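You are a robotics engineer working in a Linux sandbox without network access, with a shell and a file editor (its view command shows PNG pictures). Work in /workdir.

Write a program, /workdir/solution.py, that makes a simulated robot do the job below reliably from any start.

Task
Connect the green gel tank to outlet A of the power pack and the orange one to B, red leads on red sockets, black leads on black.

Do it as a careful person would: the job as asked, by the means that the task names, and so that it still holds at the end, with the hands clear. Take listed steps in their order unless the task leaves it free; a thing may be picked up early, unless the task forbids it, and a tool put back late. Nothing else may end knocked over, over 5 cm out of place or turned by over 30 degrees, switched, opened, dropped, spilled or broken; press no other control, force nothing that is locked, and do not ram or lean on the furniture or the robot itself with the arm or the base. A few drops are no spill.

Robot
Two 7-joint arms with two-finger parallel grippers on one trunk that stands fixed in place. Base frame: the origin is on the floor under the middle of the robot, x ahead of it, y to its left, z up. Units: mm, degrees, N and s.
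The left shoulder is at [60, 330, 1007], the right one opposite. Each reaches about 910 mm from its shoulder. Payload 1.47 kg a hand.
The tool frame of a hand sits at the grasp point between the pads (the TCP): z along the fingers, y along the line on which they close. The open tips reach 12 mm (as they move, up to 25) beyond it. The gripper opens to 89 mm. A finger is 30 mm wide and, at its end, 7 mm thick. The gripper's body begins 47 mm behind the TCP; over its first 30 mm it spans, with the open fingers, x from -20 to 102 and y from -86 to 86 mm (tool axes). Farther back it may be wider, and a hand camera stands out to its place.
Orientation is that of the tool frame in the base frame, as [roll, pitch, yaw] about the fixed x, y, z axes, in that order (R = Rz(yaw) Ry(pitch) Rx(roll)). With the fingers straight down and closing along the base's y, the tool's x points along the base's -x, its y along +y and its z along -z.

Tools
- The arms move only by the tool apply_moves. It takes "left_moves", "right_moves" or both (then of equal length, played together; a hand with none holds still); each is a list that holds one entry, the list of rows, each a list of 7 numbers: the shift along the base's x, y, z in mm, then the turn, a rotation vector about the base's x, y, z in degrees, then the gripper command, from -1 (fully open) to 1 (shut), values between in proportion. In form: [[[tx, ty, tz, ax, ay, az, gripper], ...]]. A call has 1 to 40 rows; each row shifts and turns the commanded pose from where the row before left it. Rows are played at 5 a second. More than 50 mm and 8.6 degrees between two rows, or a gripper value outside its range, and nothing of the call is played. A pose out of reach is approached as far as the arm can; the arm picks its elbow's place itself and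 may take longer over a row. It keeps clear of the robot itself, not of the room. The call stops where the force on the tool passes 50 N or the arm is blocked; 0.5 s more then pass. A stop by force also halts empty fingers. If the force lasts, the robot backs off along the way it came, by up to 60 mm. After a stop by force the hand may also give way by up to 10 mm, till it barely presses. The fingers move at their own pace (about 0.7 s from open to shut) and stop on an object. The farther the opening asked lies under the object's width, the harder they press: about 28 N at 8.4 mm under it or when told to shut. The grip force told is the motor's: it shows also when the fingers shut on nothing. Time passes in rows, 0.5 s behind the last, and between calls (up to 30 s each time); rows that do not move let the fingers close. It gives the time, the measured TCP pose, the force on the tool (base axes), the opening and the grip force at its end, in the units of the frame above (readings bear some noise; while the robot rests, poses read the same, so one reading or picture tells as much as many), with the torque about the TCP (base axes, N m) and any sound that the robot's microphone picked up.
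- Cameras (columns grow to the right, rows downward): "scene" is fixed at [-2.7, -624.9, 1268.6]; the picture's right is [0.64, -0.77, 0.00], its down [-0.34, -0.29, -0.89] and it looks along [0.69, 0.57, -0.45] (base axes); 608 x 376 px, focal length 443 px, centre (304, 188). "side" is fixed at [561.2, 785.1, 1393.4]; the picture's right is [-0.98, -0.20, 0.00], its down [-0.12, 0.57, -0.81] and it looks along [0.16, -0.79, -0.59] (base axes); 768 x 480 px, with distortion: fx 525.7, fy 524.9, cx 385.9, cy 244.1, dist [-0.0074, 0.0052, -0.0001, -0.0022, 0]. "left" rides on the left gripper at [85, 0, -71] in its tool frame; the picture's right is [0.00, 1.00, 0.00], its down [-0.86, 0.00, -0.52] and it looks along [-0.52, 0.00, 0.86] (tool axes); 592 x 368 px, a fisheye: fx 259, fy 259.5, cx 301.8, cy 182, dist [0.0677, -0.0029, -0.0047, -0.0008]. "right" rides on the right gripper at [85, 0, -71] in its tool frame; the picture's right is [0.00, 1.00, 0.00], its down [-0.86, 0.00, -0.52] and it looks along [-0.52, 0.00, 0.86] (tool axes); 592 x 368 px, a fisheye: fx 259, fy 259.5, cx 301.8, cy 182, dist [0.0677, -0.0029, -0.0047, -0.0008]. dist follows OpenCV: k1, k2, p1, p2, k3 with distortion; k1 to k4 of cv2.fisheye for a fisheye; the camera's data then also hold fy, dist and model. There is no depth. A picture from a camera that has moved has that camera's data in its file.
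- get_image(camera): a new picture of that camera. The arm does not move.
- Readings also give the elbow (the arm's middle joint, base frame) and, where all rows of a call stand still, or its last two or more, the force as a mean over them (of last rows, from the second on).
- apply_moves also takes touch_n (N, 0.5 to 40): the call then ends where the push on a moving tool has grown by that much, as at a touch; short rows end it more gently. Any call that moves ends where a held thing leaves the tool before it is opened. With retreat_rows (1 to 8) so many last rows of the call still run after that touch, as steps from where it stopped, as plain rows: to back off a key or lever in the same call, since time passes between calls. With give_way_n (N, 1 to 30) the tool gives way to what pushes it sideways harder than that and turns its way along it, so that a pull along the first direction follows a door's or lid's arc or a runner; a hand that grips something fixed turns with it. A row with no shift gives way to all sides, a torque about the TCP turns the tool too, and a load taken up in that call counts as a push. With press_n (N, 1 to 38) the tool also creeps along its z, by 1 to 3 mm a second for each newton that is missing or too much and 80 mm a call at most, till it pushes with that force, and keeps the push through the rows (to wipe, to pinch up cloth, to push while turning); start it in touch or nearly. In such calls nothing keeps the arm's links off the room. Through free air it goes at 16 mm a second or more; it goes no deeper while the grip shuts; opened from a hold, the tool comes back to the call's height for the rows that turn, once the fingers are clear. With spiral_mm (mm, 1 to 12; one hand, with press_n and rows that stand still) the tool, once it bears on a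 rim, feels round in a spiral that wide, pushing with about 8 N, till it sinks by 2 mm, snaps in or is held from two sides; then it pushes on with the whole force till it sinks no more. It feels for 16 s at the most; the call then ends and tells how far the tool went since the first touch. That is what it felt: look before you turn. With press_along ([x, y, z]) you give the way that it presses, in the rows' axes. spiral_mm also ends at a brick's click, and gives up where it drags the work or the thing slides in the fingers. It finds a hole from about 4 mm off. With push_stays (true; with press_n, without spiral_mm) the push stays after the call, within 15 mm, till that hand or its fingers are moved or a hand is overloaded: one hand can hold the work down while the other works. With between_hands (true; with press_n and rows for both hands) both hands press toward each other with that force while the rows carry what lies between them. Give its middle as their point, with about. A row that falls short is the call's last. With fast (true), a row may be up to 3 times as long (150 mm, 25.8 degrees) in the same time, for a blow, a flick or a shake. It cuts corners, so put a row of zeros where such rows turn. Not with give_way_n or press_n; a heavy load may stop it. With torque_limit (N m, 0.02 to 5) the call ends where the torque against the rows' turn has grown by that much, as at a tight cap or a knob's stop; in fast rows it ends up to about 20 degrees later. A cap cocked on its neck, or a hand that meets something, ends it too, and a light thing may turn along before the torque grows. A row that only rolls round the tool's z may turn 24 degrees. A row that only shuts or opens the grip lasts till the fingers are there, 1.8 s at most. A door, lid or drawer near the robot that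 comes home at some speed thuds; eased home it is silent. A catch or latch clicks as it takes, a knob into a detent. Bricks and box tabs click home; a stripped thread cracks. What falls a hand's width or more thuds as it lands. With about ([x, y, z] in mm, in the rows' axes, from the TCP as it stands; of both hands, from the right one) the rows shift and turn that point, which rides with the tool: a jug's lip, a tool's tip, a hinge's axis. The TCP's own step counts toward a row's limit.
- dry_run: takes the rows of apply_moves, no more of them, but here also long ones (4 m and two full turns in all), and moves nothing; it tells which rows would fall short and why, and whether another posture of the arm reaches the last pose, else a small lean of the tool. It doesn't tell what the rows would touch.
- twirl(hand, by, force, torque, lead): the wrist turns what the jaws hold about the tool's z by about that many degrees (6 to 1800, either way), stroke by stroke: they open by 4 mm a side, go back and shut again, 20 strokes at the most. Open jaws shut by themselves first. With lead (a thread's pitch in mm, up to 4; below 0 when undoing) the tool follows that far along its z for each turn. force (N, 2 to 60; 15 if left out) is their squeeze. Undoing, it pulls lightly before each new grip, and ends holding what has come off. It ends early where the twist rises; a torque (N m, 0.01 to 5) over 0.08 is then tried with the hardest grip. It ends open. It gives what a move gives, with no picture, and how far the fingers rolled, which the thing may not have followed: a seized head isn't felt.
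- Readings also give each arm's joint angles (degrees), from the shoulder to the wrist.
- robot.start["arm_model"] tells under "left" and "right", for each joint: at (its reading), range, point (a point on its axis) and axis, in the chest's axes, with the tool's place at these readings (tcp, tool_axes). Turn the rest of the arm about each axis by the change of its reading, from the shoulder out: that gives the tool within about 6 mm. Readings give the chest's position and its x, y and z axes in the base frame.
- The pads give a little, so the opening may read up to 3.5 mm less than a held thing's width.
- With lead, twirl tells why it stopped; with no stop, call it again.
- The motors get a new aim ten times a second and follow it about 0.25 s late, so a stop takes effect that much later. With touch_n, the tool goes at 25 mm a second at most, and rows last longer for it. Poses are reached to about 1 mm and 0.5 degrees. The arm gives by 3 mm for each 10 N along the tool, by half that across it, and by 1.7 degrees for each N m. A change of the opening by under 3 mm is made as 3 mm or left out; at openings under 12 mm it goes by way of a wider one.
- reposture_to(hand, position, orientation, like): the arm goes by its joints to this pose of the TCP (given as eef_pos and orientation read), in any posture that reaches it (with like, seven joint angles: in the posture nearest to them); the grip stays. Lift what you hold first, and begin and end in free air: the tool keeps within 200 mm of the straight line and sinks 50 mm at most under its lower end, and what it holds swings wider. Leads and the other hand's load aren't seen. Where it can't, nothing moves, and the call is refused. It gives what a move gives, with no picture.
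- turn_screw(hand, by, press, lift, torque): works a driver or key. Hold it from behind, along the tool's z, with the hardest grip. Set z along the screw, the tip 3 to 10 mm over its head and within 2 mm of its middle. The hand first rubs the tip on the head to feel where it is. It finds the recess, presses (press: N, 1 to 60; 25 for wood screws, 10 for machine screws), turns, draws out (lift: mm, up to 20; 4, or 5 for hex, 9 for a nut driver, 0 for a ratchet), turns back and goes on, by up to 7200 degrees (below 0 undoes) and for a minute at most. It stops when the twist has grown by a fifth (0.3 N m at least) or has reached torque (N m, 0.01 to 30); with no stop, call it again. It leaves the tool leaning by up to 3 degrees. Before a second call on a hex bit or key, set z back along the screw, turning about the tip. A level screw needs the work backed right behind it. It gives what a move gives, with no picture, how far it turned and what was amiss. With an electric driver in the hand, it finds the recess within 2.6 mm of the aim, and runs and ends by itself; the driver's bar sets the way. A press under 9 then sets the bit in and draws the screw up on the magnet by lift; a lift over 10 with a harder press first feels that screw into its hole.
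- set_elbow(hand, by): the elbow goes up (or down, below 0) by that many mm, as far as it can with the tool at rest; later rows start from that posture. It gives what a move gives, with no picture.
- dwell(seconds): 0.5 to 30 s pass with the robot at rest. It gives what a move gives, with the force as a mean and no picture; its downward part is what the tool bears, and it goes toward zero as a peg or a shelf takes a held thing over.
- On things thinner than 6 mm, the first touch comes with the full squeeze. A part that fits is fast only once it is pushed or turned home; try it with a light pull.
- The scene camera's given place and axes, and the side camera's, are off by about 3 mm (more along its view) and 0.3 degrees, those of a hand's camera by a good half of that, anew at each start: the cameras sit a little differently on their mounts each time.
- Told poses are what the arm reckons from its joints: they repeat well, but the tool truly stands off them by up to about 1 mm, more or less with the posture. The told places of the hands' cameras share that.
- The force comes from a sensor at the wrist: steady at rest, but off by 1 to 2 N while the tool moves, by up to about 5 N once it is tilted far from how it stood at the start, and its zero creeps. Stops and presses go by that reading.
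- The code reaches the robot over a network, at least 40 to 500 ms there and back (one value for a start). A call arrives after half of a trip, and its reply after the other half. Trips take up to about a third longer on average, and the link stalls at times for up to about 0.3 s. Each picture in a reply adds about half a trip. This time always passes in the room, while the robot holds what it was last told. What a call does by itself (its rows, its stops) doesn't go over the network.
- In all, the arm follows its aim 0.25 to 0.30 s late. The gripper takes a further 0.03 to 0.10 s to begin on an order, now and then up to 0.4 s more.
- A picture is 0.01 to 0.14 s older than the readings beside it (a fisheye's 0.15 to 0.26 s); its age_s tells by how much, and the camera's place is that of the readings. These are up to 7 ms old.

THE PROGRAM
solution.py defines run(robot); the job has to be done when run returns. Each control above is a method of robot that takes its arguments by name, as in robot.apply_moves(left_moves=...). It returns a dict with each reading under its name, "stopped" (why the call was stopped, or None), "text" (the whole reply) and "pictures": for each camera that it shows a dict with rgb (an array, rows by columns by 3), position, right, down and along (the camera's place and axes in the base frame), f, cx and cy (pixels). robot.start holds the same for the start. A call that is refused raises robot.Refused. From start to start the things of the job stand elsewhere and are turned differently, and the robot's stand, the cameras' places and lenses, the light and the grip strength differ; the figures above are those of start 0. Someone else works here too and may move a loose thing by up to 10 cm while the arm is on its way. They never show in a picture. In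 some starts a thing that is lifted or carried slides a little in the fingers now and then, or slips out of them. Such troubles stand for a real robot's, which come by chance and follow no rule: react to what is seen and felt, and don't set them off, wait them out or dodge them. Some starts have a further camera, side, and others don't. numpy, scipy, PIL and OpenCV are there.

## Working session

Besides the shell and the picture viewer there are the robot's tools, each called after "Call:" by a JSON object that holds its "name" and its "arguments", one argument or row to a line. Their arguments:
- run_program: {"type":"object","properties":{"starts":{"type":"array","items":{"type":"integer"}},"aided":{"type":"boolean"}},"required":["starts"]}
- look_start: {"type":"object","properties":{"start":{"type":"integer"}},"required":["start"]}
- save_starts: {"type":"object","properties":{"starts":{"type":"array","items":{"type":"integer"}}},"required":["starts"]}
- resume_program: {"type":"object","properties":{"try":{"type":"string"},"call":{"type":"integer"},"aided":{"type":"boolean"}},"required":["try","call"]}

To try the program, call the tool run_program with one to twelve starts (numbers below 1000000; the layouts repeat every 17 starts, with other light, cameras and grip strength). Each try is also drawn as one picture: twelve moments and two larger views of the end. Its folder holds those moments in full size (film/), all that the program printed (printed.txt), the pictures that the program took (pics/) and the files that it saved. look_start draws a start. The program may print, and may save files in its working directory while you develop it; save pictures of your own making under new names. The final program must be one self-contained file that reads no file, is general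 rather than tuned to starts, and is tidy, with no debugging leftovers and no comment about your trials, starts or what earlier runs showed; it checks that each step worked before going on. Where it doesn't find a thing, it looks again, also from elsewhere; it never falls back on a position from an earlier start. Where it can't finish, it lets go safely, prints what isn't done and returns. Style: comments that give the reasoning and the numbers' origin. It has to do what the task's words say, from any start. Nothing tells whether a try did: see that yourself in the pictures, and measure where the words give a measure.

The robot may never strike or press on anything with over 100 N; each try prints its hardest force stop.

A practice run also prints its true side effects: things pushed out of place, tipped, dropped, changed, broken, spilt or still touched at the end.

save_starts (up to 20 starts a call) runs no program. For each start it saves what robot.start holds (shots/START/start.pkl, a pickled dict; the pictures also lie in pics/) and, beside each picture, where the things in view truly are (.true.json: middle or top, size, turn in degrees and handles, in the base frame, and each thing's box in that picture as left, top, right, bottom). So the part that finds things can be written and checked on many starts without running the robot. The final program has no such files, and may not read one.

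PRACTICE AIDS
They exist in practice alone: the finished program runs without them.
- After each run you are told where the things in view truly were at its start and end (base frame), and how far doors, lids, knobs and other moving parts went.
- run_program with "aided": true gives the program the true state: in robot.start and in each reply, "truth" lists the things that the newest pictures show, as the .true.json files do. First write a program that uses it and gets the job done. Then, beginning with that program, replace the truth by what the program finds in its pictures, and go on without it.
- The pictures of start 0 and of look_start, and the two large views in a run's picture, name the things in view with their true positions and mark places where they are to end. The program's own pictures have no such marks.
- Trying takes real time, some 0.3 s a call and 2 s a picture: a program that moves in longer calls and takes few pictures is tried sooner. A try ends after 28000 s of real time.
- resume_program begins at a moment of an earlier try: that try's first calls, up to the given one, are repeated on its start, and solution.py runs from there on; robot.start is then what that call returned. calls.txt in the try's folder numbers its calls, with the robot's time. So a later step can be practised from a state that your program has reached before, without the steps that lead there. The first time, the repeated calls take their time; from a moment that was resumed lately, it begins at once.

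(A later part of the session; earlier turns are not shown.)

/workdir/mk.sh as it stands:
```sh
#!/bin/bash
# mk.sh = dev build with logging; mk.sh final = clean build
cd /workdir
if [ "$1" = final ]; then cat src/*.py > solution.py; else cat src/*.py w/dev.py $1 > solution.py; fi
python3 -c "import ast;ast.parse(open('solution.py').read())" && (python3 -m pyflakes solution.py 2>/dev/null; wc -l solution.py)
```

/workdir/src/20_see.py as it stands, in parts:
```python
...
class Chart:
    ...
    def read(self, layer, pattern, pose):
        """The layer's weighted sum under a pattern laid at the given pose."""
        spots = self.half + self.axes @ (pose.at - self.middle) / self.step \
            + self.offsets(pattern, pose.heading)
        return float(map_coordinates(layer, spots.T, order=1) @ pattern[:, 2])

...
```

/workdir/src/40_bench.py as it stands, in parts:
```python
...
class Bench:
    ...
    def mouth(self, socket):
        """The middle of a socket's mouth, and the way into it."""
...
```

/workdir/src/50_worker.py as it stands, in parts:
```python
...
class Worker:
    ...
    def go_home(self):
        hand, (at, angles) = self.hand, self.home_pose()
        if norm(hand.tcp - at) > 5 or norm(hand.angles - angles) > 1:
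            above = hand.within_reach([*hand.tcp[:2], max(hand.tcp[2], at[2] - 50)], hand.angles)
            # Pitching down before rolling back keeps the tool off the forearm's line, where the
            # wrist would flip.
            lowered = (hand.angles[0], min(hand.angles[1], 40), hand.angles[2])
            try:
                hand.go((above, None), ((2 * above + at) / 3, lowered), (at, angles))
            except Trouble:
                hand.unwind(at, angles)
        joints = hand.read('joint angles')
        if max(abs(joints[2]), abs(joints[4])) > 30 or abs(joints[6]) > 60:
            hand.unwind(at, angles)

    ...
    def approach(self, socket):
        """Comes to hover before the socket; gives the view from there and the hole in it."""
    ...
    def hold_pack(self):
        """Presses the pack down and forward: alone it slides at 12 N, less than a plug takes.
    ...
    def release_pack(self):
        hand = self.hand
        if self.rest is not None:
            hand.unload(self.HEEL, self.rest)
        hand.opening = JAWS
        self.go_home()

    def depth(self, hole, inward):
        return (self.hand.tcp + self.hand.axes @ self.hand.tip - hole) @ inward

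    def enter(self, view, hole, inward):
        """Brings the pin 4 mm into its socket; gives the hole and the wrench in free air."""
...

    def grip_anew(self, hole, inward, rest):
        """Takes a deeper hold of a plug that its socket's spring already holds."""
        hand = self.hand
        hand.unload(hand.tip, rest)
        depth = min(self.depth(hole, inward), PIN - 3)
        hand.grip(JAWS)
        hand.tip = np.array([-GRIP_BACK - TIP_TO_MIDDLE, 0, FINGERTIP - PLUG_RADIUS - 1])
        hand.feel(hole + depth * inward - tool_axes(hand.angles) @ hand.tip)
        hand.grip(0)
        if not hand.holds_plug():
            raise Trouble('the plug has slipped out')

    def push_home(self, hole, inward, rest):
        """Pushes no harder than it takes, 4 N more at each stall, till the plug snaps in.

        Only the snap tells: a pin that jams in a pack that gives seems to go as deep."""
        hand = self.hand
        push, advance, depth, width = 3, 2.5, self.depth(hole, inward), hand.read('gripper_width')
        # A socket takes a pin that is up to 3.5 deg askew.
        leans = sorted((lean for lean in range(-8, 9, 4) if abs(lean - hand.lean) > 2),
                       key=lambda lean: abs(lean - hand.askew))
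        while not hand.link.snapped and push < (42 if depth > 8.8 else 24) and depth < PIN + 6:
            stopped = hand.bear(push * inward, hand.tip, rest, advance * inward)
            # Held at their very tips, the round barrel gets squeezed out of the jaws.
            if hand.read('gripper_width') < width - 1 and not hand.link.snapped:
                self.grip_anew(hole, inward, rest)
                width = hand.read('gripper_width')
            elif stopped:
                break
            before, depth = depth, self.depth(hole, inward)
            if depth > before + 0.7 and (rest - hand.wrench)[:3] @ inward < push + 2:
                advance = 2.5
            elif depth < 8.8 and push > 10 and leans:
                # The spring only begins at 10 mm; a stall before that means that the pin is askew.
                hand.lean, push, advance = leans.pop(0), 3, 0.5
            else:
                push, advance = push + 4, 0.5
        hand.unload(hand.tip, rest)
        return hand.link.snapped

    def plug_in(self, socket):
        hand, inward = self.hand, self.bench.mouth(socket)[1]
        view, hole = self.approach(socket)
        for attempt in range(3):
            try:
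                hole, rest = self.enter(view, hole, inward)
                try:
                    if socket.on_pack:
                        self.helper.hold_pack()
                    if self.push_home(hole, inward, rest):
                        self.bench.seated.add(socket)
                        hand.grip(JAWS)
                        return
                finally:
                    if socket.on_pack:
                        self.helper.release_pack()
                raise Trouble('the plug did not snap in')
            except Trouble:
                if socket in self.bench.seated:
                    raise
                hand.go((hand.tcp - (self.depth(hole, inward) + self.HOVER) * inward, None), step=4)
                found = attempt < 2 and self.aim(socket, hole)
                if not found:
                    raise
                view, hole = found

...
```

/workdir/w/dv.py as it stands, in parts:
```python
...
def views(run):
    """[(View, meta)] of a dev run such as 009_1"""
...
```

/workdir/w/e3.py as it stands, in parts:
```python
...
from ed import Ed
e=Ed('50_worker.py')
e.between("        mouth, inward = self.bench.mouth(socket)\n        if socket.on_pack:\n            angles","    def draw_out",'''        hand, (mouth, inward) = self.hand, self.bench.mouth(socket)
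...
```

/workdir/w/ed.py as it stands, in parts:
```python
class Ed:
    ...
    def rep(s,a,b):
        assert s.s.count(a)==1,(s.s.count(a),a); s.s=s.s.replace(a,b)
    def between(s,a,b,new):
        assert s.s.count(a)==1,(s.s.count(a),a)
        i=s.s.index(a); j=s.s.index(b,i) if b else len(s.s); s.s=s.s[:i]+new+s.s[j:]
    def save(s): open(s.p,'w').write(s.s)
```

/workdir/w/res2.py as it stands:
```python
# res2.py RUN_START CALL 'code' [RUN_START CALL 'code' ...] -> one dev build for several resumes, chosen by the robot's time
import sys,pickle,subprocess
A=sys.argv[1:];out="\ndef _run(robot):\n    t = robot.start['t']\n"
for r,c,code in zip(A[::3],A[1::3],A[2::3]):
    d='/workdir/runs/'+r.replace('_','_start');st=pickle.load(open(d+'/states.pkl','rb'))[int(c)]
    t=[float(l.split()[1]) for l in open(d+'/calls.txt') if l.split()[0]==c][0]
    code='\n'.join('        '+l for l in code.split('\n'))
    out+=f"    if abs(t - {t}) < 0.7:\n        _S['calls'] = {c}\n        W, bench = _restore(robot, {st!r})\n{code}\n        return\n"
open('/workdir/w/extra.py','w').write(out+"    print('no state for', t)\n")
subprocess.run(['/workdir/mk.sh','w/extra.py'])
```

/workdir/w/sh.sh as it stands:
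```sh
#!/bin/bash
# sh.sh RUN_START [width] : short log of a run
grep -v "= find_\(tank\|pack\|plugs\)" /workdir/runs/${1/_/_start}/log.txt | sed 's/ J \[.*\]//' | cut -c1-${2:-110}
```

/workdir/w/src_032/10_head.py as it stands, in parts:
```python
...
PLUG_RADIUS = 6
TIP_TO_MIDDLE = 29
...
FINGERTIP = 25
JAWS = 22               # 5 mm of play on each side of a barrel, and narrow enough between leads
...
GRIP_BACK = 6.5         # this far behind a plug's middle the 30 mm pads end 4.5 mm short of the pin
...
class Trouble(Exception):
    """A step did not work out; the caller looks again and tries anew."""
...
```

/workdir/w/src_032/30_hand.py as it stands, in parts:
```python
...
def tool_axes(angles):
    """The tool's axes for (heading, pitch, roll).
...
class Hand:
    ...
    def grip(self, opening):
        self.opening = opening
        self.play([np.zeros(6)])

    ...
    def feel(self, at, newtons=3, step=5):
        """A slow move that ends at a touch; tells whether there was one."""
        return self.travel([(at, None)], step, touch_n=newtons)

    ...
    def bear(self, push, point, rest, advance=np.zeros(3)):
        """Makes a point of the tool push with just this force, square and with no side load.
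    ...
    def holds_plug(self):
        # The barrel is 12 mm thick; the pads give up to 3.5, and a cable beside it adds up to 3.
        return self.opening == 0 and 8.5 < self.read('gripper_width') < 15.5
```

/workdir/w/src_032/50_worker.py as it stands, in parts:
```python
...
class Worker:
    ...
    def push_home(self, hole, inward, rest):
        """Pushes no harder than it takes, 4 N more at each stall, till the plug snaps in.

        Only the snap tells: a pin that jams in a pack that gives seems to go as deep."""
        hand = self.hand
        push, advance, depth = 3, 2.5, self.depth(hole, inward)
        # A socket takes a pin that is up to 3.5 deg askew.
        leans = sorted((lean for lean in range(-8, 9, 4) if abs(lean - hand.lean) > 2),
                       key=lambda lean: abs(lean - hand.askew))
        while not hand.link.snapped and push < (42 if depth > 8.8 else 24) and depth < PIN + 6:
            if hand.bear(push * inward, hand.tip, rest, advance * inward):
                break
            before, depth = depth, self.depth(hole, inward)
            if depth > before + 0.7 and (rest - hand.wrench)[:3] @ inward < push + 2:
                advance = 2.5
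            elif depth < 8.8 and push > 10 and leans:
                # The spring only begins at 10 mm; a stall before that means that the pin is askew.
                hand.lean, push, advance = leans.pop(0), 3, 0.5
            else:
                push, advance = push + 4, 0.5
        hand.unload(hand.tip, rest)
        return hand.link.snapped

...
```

```bash
cd /workdir && w/sh.sh 042_136007 120 | grep -v "^ *m\|haul" | head -50; w/sh.sh 043_136004 140 | head -40
```

```text
> connect left (green black True) call 208
 > spot_plug left black call 208
  v1 left (r [572 257 834] -138 0) (r [641 99 780] 89 90) (b [722 255 834] -142 0) (b [670 320 746] 84 90)
 < spot_plug ([670.8 317.6 746.2] -8.90 black 0.75 0.07 0)
 > pick_up left ([670.8 317.6 746.2] -8.90 black 0.75 0.07 0) call 209
  > look_down left ([670.8 317.6 746.2] -8.90 black 0.75 0.07 0) call 209
   v2 left (r [572 257 834] -138 0) (r [641 99 780] 89 90) (b [722 255 834] -142 0) (b [670 320 746] 84 90)
  < look_down (v2 ([669.4 318.1 746.2] -8.89 black 1.01 0.01 0))
  > fetch_out left ([669.4 318.1 746.2] -8.89 black 1.01 0.01 0) call 211
  < fetch_out ([670.4 373.1 746.2] -8.89 black 1.01 0.01 0)
  > look_down left ([670.4 373.1 746.2] -8.89 black 1.01 0.01 0) call 218
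   v3 left (r [572 257 834] -138 0) (r [641 99 780] 89 90) (b [722 255 834] -142 0) (b [676 332 747] 85 95)
   v4 left (r [572 257 834] -138 0) (r [641 99 780] 89 90) (b [722 255 834] -142 0) (b [676 332 747] 85 95)
  < look_down (v4 ([673.7 331.2 746.2] -18.92 black 1.02 0.00 0))
  > fetch_out left ([673.7 331.2 746.2] -18.92 black 1.02 0.00 0) call 222
  < fetch_out ([674.6 386.2 746.2] -18.92 black 1.02 0.00 0)
  > look_down left ([674.6 386.2 746.2] -18.92 black 1.02 0.00 0) call 229
   v5 left (r [572 257 834] -138 0) (r [641 99 780] 89 90) (b [722 255 834] -141 0) (b [680 402 747] 41 93)
  < look_down (v5 ([678.8 401.1 746.2] -57.01 black 1.06 0.00 0))
  > look_aside left v5 ([678.8 401.1 746.2] -57.01 black 1.06 0.00 0) call 231
   v6 left (r [572 257 834] -138 0) (r [641 99 780] 89 90) (b [722 255 834] -141 0) (b [680 402 747] 41 93)
   = fit_plug (v5 v6) ([678.8 401.1 746.2] -57.01 black 1.06 0.00 0) -> ([678.9 400.3 745.1] -58.23 black 1.06 0.00 -6.5
  < look_aside ([679.2 400.1 746.2] -58.23 black 1.06 0.00 0)
  > grasp left ([679.2 400.1 746.2] -58.23 black 1.06 0.00 0) call 233
   > straddle left [682.6 394.6 765.2] (-58.23 0 0) call 233
   v7 left (r [572 257 834] -138 0) (r [641 99 780] 89 90) (b [722 255 834] -141 0) (b [687 388 787] 40 93)
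     held truth centre in tool [-8.4 -0.7 18. ] tilt 93
   = find_tip v7 [-35.5  0.  19.4] 9 -> (0.14 [-38.3 -0.1 19.4] 11.00)
  < grasp True
 > lift_off left call 240
 > carry_to_pack left (green black True) call 241
  > hoist left 120 130 370 call 241
  < hoist True
 > approach left (green black True) call 246
  v8 right (b [566 145 912] -84 93) (b [ 560 -198 746] -81 90) (b [ 566 -242 746] -81 90) (r [ 641 -325 746] -91 90) (r 
  v9 left (r [572 257 834] -137 0) (r [641 99 780] 89 90) (b [721 255 834] -141 0) (b [600 143 783] -84 93) (b [ 560 -19
    held truth centre in tool [-7.6 0.2 18.1] tilt 93
  = find_tip v9 [-38.3 -0.1 19.4] 16 -> (0.15 [-40.  -0.2 19.4] 12.25)
  = find_hole v9 [655.3 141.3 782.2] [ 1. -0. 0.] -> (0.17 [655.3 140.5 778.8] black)
 < approach (v9 [655.3 140.5 778.8])
 > enter left v9 [655.3 140.5 778.8] [ 1. -0. 0.] call 251
 < enter ([658.6 140.4 776.7] [ 0.3 -0.1 -0.1 0.  0.1 0. ])
 > hold_pack right call 257
 > push_home left [658.6 140.4 776.7] [ 1. -0. 0.] [ 0.3 -0.1 -0.1 0.  0.1 0. ] call 262
 < push_home True
 > release_pack right call 272
 > withdraw left (green black True) call 275
real 332.75
> push_home right [657.3 -45.2 779.3] [1. 0. 0.] [-0.7 -0.3 0.2 0. -0.1 0. ] call 381
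 m382 r t917 3 [626.4 -45.7 802.9] F [-6.9 -1.2 1.2] w 11.1 O [ 7.5 -1.7 23.5] [746.5 -12.4 861.7]   
 m383 r t918 3 [626.7 -45.7 803. ] F [-8.5 -1.  1.8] w 11.1 O [ 7.4 -1.7 23.4] [746.5 -12.4 861.7]   
 m384 r t920 3 [629.2 -45.9 803. ] F [-7.  0.9 -2.9] w 11.1 O [ 7.4 -1.9 23.7] [746.5 -12.4 861.7]   
 m385 r t922 3 [630.5 -46.1 803.6] F [-14.1 -1.5  2. ] w 11.1 O [ 7.6 -1.8 23.2] [746.5 -12.4 861.7]   
 m386 r t923 3 [631.1 -45.8 803.7] F [-16.9 -2.  1.7] w 11.1 O [ 7.7 -1.9 23.4] [746.5 -12.4 861.7]   
 m387 r t925 3 [631.6 -46. 803.9] F [-19.7 -0.1  1.3] w 11.1 O [ 8. -2.1 23.1] [746.5 -12.4 861.7]   
 m388 r t926 3 [639.3 -45.9 810. ] F [-1.5 1.5 0.4] w 2.7 O [ 5.8 -1. 24.5] [746.4 -12.4 861.7]   
 > grip_anew right [657.3 -45.2 779.3] [1. 0. 0.] [-0.7 -0.3 0.2 0. -0.1 0. ] call 388
  m389 r t927 3 [641.1 -46.8 811.5] F [-1. -0.1 0.2] w 0.0  stopped in row 1 (right hand): the held thing left the tool; the commanded pose 
  m390 r t929 3 [641.2 -46.2 811.9] F [-2.1 -0.9 0.1] w 0.0   
  m391 r t931 1 [641.2 -45.3 813. ] F [-3.5 0.9 1.6] w 21.6   
  m392 r t932 4 [635.3 -47.4 796.7] F [-0.5 -0.1 0.3] w 22.1   
  m393 r t934 1 [635. -45.7 796.8] F [-0.3 2.3 0.5] w 12.0   
 m394 r t935 4 [644.6 -48.4 796.3] F [-9.3 -0.5 -5.6] w 12.0   
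 m395 r t937 3 [644.7 -48.5 796.5] F [-0.2 0.6 0.3] w 12.0   
 m396 r t939 3 [644.9 -48.3 796.9] F [-1.8 -2.4 0.3] w 12.0   
< push_home False
v1 right (r [582 168 835] -140 0) (r [649  3 780] 93 90) (b [648 44 780] 93 90) (b [732 164 834] -130 0) (b [ 737 -192 834] -33 0) (b [651 -
  held truth centre in tool [-6.4 -0.5 17.1] tilt 90
m398 r t941 1 [645. -47.2 797.9] F [-0.6 -0.2 0.3] w 22.5   
> release_pack left call 398
 m399 l t942 3 [747.6 -12.3 861.4] F [-1.9 -1.3 -0.3] w 0.0   
 m400 l t944 3 [747.6 -12.4 861.4] F [-1.6 -1.5 -0.2] w 0.0   
 m401 l t948 18 [ 555.7 302.7 1030.4] F [-1.2 -0.2 -0.2] w 22.1   
> withdraw right (orange black True) call 401
 m402 r t950 5 [640.9 -47.5 842.2] F [-0.6 -0.2 0.1] w 22.5   
 m403 r t955 10 [640.9 -47.7 940.8] F [-0.7 -0.3 0.2] w 22.5   
 = haul right ([640.9 -47.5 940.4] None) -> True
 m404 r t962 31 [ 555. -336.7 1030.3] F [-0.7 -0.1 0.3] w 22.5   
real 59.02
```

```bash
cd /workdir && cut -c1-260 runs/043_start136004/log.txt | sed -n 7,18p; grep -h "push_home" -B4 runs/042_start136007/log.txt | tail -5 | cut -c1-260; grep -o "(b \[651[^)]*)" runs/043_start136004/log.txt; grep -E "^ *v(5[6-9]|6[0-2]) " runs/032_start136004/log.txt | grep -o "(b \[ *6[45][0-9] *-4[^)]*)" | head -3
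```

```text
 m387 r t925 3 [631.6 -46. 803.9] F [-19.7 -0.1  1.3] w 11.1 O [ 8. -2.1 23.1] [746.5 -12.4 861.7] J [ 11  45  21  82 -18  56 -145]   
 m388 r t926 3 [639.3 -45.9 810. ] F [-1.5 1.5 0.4] w 2.7 O [ 5.8 -1. 24.5] [746.4 -12.4 861.7] J [ 11  45  21  81 -18  56 -145]   
 > grip_anew right [657.3 -45.2 779.3] [1. 0. 0.] [-0.7 -0.3 0.2 0. -0.1 0. ] call 388
  m389 r t927 3 [641.1 -46.8 811.5] F [-1. -0.1 0.2] w 0.0 J [ 11  45  21  81 -18  56 -145]  stopped in row 1 (right hand): the held thing left the tool; the commanded pose is now the measured one 
  m390 r t929 3 [641.2 -46.2 811.9] F [-2.1 -0.9 0.1] w 0.0 J [ 11  46  21  79 -18  58 -146]   
  m391 r t931 1 [641.2 -45.3 813. ] F [-3.5 0.9 1.6] w 21.6 J [ 11  46  21  79 -18  58 -146]   
  m392 r t932 4 [635.3 -47.4 796.7] F [-0.5 -0.1 0.3] w 22.1 J [ 11  46  21  80 -18  57 -145]   
  m393 r t934 1 [635. -45.7 796.8] F [-0.3 2.3 0.5] w 12.0 J [ 11  46  21  81 -18  56 -145]   
 m394 r t935 4 [644.6 -48.4 796.3] F [-9.3 -0.5 -5.6] w 12.0 J [ 11  47  21  79 -18  56 -145]   
 m395 r t937 3 [644.7 -48.5 796.5] F [-0.2 0.6 0.3] w 12.0 J [ 11  48  21  78 -18  57 -146]   
 m396 r t939 3 [644.9 -48.3 796.9] F [-1.8 -2.4 0.3] w 12.0 J [ 11  48  21  77 -18  58 -146]   
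< push_home False
  m268 l t550 3 [629.9 141.3 797.5] F [-15.8 -0.4 -1.7] w 10.8 O [ 7.8 0.8 21.4] [745.9 66.6 862.3] J [ -4  40  28  94 -22  52 -150]   
  m269 l t551 3 [633.4 141.2 798.3] F [-16.  0.2 -0.2] w 10.8 O [ 8.3 1.1 21.1] [745.9 66.6 862.3] J [ -4  40  27  93 -22  52 -150]   snap
  m270 l t552 3 [633.7 141.2 798.5] F [ 2.8 -1.8 -0.1] w 10.8 O [ 7.2 0.5 21.7] [745.9 66.6 862.3] J [ -4  40  27  93 -22  52 -150]   
  m271 l t553 3 [633.7 141.1 798.5] F [-1.6 0.4 0.4] w 10.8 O [ 7.3 0.5 21.7] [745.9 66.6 862.3] J [ -4  41  27  93 -22  52 -150]   
 < push_home True
(b [651 -49 780] 91 90)
(b [640 -46 780] 91 91)
(b [640 -46 780] 91 91)
(b [640 -46 780] 91 91)
```

```bash
cd /workdir && python3 - <<'E'
import sys; sys.path.insert(0,'w')
from ed import Ed
e=Ed('50_worker.py')
e.between('''    def grip_anew(self, hole, inward, rest):''','''    def push_home(self''','')
e.rep('''        push, advance, depth, width = 3, 2.5, self.depth(hole, inward), hand.read('gripper_width')
''','''        push, advance, depth = 3, 2.5, self.depth(hole, inward)
''')
e.between('''            stopped = hand.bear(push * inward, hand.tip, rest, advance * inward)''','''            before, depth''','''            if hand.bear(push * inward, hand.tip, rest, advance * inward):
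                break
''')
e.between('''    def plug_in(self, socket):''','''            except Trouble:
                if socket in self.bench.seated:''','''    def seat(self, socket, hole, rest):
        """Pushes a plug home and lets go of it; tells whether it is in."""
        try:
            if socket.on_pack:
                self.helper.hold_pack()
            if self.push_home(hole, self.bench.mouth(socket)[1], rest):
                self.bench.seated.add(socket)
                self.hand.grip(JAWS)
        finally:
            if socket.on_pack:
                self.helper.release_pack()
        return socket in self.bench.seated

    def grip_anew(self, hole, inward):
        """Takes a deep hold of a plug that the push has squeezed out past the fingertips.

        It stays where the socket's spring holds it, 10 to 15 mm in."""
        hand = self.hand
        hand.grip(JAWS)
        hand.tip = np.array([-GRIP_BACK - TIP_TO_MIDDLE, 0, FINGERTIP - PLUG_RADIUS])
        hand.feel(hole + 11 * inward - tool_axes(hand.angles) @ hand.tip)
        hand.grip(0)
        if not hand.holds_plug():
            raise Trouble('the plug has slipped out')

    def plug_in(self, socket):
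        hand, inward = self.hand, self.bench.mouth(socket)[1]
        view, hole = self.approach(socket)
        for attempt in range(3):
            try:
                hole, rest = self.enter(view, hole, inward)
                if not self.seat(socket, hole, rest) and not hand.holds_plug():
                    self.grip_anew(hole, inward)
                    self.seat(socket, hole, rest)
                if socket in self.bench.seated:
                    return
                raise Trouble('the plug did not snap in')
''')
e.save()
E
sed -n '/def seat/,/def withdraw/p' src/50_worker.py | tail -32
python3 w/res2.py 032_136004 376 'w=W[1];s=Socket("orange","black",True)
hole,inw,rest=np.array([657.3,-45.2,779.3]),toward(bench.pack.heading),np.array([-0.7,-0.3,0.2,0,-0.1,0])
if not w.seat(s,hole,rest) and not w.hand.holds_plug():
    w.grip_anew(hole,inw);w.hand.look();print(w.seat(s,hole,rest))
w.hand.look();w.withdraw(s)'
```

```text
        It stays where the socket's spring holds it, 10 to 15 mm in."""
        hand = self.hand
        hand.grip(JAWS)
        hand.tip = np.array([-GRIP_BACK - TIP_TO_MIDDLE, 0, FINGERTIP - PLUG_RADIUS])
        hand.feel(hole + 11 * inward - tool_axes(hand.angles) @ hand.tip)
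        hand.grip(0)
        if not hand.holds_plug():
            raise Trouble('the plug has slipped out')

    def plug_in(self, socket):
        hand, inward = self.hand, self.bench.mouth(socket)[1]
        view, hole = self.approach(socket)
        for attempt in range(3):
            try:
                hole, rest = self.enter(view, hole, inward)
                if not self.seat(socket, hole, rest) and not hand.holds_plug():
                    self.grip_anew(hole, inward)
                    self.seat(socket, hole, rest)
                if socket in self.bench.seated:
                    return
                raise Trouble('the plug did not snap in')
            except Trouble:
                if socket in self.bench.seated:
                    raise
                hand.go((hand.tcp - (self.depth(hole, inward) + self.HOVER) * inward, None), step=4)
                found = attempt < 2 and self.aim(socket, hole)
                if not found:
                    raise
                view, hole = found

    def withdraw(self, socket):
1643 solution.py
```

Call:
{"name": "resume_program", "arguments": {
  "try": "032_start136004",
  "call": 376,
  "aided": true
}}

```text
start 136004: the program ran to its end; ended at 999 s after 44 calls; force stops 0; side effects: none; picture: runs/044_start136004/film.png
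truly, at the start (base frame, mm): red lead middle [704.0, 297.0, 742.0]; red banana plug middle [551.0, 274.0, 746.0], turned -90.0 degrees; red banana plug middle [551.0, 319.0, 746.0], turned -90.0 degrees; black lead middle [791.0, 406.0, 742.0]; black banana plug middle [645.0, 355.0, 746.0], turned -79.0 degrees; black banana plug middle [637.0, 399.0, 746.0], turned -79.0 degrees; black lead middle [814.0, -291.0, 742.0]; black banana plug middle [663.0, -325.0, 746.0], turned -69.0 degrees; black banana plug middle [679.0, -367.0, 746.0], turned -69.0 degrees; red lead middle [726.0, -394.0, 742.0]; red banana plug middle [570.0, -388.0, 746.0], turned -60.0 degrees; red banana plug middle [592.0, -427.0, 746.0], turned -60.0 degrees; electrophoresis tank middle [662.0, -198.0, 780.0], turned -175.0 degrees; electrophoresis tank middle [657.0, 166.0, 780.0], turned 178.0 degrees
truly, at the end (base frame, mm): red lead middle [585.0, 140.0, 818.0]; red banana plug middle [582.0, 168.0, 835.0], turned -140.0 degrees; red banana plug middle [642.0, 6.0, 780.0], turned 92.0 degrees; black lead middle [633.0, 160.0, 824.0]; black banana plug middle [642.0, 48.0, 780.0], turned 91.0 degrees; black banana plug middle [732.0, 164.0, 834.0], turned -130.0 degrees; black lead middle [664.0, -154.0, 806.0]; black banana plug middle [737.0, -192.0, 834.0], turned -33.0 degrees; black banana plug middle [644.0, -46.0, 780.0], turned 91.0 degrees; red lead middle [726.0, -394.0, 742.0]; red banana plug middle [570.0, -388.0, 746.0], turned -61.0 degrees; red banana plug middle [592.0, -427.0, 746.0], turned -60.0 degrees; electrophoresis tank middle [657.0, 166.0, 780.0], turned 178.0 degrees; electrophoresis tank middle [662.0, -198.0, 780.0], turned -175.0 degrees; gel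 power pack middle [731.0, -18.0, 787.0], turned -89.0 degrees
truly, parts that move: tip box lid turns from 0 (shut) to 110 (open) degrees: -0 at the start, -0 to -0 on the way, -0 at the end
True
```

```bash
cd /workdir && sed -i 's/sed .s\/ J .*\/\/. |/sed "s\/ J \\[[^]]*\\]\/\/" |/' w/sh.sh; cat w/sh.sh; w/sh.sh 044_136004 150 | tail -n +7 | head -50
```

```text
#!/bin/bash
# sh.sh RUN_START [width] : short log of a run
grep -v "= find_\(tank\|pack\|plugs\)" /workdir/runs/${1/_/_start}/log.txt | sed "s/ J \[[^]]*\]//" | cut -c1-${2:-110}
> push_home right [657.3 -45.2 779.3] [1. 0. 0.] [-0.7 -0.3 0.2 0. -0.1 0. ] call 381
 m382 r t917 3 [626.4 -45.8 802.9] F [-7.2 -1.2 1.3] w 11.1 O [ 7.8 -1.3 23.6] [746.6 -12.7 861.5]   
 m383 r t918 3 [626.7 -45.7 803. ] F [-9.2 -1.9 2.1] w 11.1 O [ 7.8 -1.4 23.4] [746.6 -12.8 861.5]   
 m384 r t920 3 [629.2 -46.2 803. ] F [-8.  0. -0.7] w 11.1 O [ 7.8 -1.4 23.4] [746.6 -12.8 861.5]   
 m385 r t922 3 [632.7 -45.7 806.7] F [-11.7 -0.6  3.7] w 9.7 O [ 7.6 -1.4 23.3] [746.5 -12.8 861.5]   
 m386 r t923 3 [633. -45.4 806.8] F [-15.6 -1.5  1. ] w 9.7 O [ 7.8 -1.4 23.3] [746.5 -12.8 861.5]   
 m387 r t925 3 [633.5 -45.3 807.1] F [-15.1 -0.1  0.5] w 9.2 O [ 7.7 -1.6 23.4] [746.5 -12.8 861.5]   
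 m388 r t926 3 [641.3 -46.7 811.9] F [-14.9  0.1 -3.6] w 0.0 O [ 6.4 -2.7 22.3] [746.2 -12.6 861.6]   
 m389 r t928 3 [641.4 -47. 812. ] F [-3.3 -0.6 2.2] w 0.0 O [ 5.2 -0.7 24.3] [745.8 -12.6 861.6]  stopped in row 1 (right hand): the held thing left t
 m390 r t929 3 [640.8 -45.6 813.5] F [-0.5 0.  0.2] w 0.0 O [ 5.2 -0.8 24.5] [745.8 -12.7 861.6]   
 m391 r t931 3 [640.9 -45.9 813.3] F [-0.5 -0.2 0.3] w 0.0 O [ 5.5 -0.8 24.4] [745.8 -12.7 861.6]   
< push_home False
> release_pack left call 391
 m392 l t933 7 [746.8 -12.9 862.5] F [-1.7 -1.3 -0.4] w 0.0   
 m393 l t935 3 [747.1 -12.8 863. ] F [-1.7 -1.6 -0.3] w 0.0   
 m394 l t939 18 [ 554.5 302.6 1030.2] F [-1. -0.1 0. ] w 22.1   
> grip_anew right [657.3 -45.2 779.3] [1. 0. 0.] call 394
 m395 r t941 1 [640.8 -46. 813.2] F [-0.6 -0.4 0.3] w 22.1   
 m396 r t943 4 [633.5 -45.7 797.9] F [-0.4 -0.2 0.5] w 22.1   
 m397 r t944 1 [633.5 -45.9 798.2] F [-0.7 -0.7 0.3] w 12.0   
v1 right (r [582 168 835] -140 0) (r [642  6 780] 92 90) (b [642 48 780] 91 90) (b [732 164 834] -130 0) (b [ 737 -192 834] -33 0) (b [640 -46 780] 91
  held truth centre in tool [-7.1 -0.2 18.4] tilt 91
> hold_pack left call 398
 m399 l t949 14 [748.3 -12.9 893.5] F [-1.7 -1.6 -0.3] w 0.0   
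 m400 l t952 14 [747.1 -12.9 861.6] F [-1.6 -1.6 0.4] w 0.0  TOUCH 
 m401 l t954 3 [746. -12.6 861.7] F [ 1. -1. 11.2] w 0.0   
 m402 l t955 4 [745.8 -12.7 861.7] F [ 7.2 -1.7 23.1] w 0.0   
 m403 l t958 10 [745.7 -12.7 861.7] F [ 7.7 -1.5 22.9] w 0.0 push_stays   
> push_home right [657.3 -45.2 779.3] [1. 0. 0.] [-0.7 -0.3 0.2 0. -0.1 0. ] call 403
 m404 r t960 3 [633.5 -45.7 798.2] F [-11.9 -2.8  3.6] w 12.0 O [ 8.8 -2. 22.5] [745.7 -12.7 861.7]   
 m405 r t962 3 [633.4 -45.9 798. ] F [-7.5 -0.7 -0.1] w 12.0 O [ 7.9 -1.9 22.7] [745.6 -12.8 861.7]   
 m406 r t963 3 [633.5 -45.9 798. ] F [-15.3 -2.  1.8] w 12.0 O [ 8.2 -2.1 22.3] [745.6 -12.8 861.7]   
 m407 r t965 3 [633.5 -45.9 798. ] F [-14.9 -0.3  0.3] w 12.0 O [ 8.2 -1.9 22.5] [745.6 -12.8 861.7]   
 m408 r t966 3 [635.2 -46. 798.1] F [-16.3  0.1 -1.4] w 12.0 O [ 7.8 -2. 22.9] [745.6 -12.8 861.7]   
 m409 r t968 3 [637.1 -45.9 797.8] F [-21.4 -1.5  1. ] w 12.0 O [ 8.1 -2.1 22.4] [745.5 -12.8 861.7]   snap
 m410 r t970 3 [637.2 -46. 798. ] F [-1.5 1.2 0.4] w 12.0 O [ 7.7 -2. 23.1] [745.5 -12.8 861.7]   
 m411 r t972 3 [637.3 -45.7 798.1] F [-0.8 -3.1 -0.9] w 12.0 O [ 7. -1.7 23.1] [745.5 -12.9 861.7]   
< push_home True
m412 r t974 1 [636.9 -45.3 799. ] F [-0.6 -0.3 0.3] w 21.6 O [ 7. -1.6 23.1] [745.8 -13.1 861.5]   
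> release_pack left call 412
 m413 l t976 7 [745.7 -13.4 861.5] F [-2.3 -1.3 0.4] w 0.0   
 m414 l t978 3 [745.6 -13.4 861.5] F [-2.2 -1.2 -0.3] w 0.0   
 m415 l t982 18 [ 555.1 301.9 1030.9] F [-1.2 -0.5 0.1] w 22.1   
 = unwind left [ 555.5 302.3 1030.4] (0 20 0) -> None
v2 right (r [582 168 835] -140 0) (r [642  6 780] 92 90) (b [642 48 780] 91 90) (b [732 164 834] -130 0) (b [ 737 -192 834] -33 0) (b [644 -46 780] 91
> withdraw right (orange black True) call 417
 m418 r t987 5 [632.9 -44.8 843.2] F [-0.5 -0.4 0.4] w 21.6   
 m419 r t992 10 [633.1 -44.8 940.6] F [-0.7 -0.4 0.5] w 21.6   
 = haul right ([632.9 -44.8 940.4] None) -> True
 m420 r t999 31 [ 555.6 -337.4 1030.4] F [-0.6 -0.3 0.4] w 21.6   
```

```bash
cd /workdir && cp -r src w/src_045
./mk.sh; python3 -c "print([ (153000+k)%17 for k in (5,6,8)])"
```

```text
1630 solution.py
[5, 6, 8]
```

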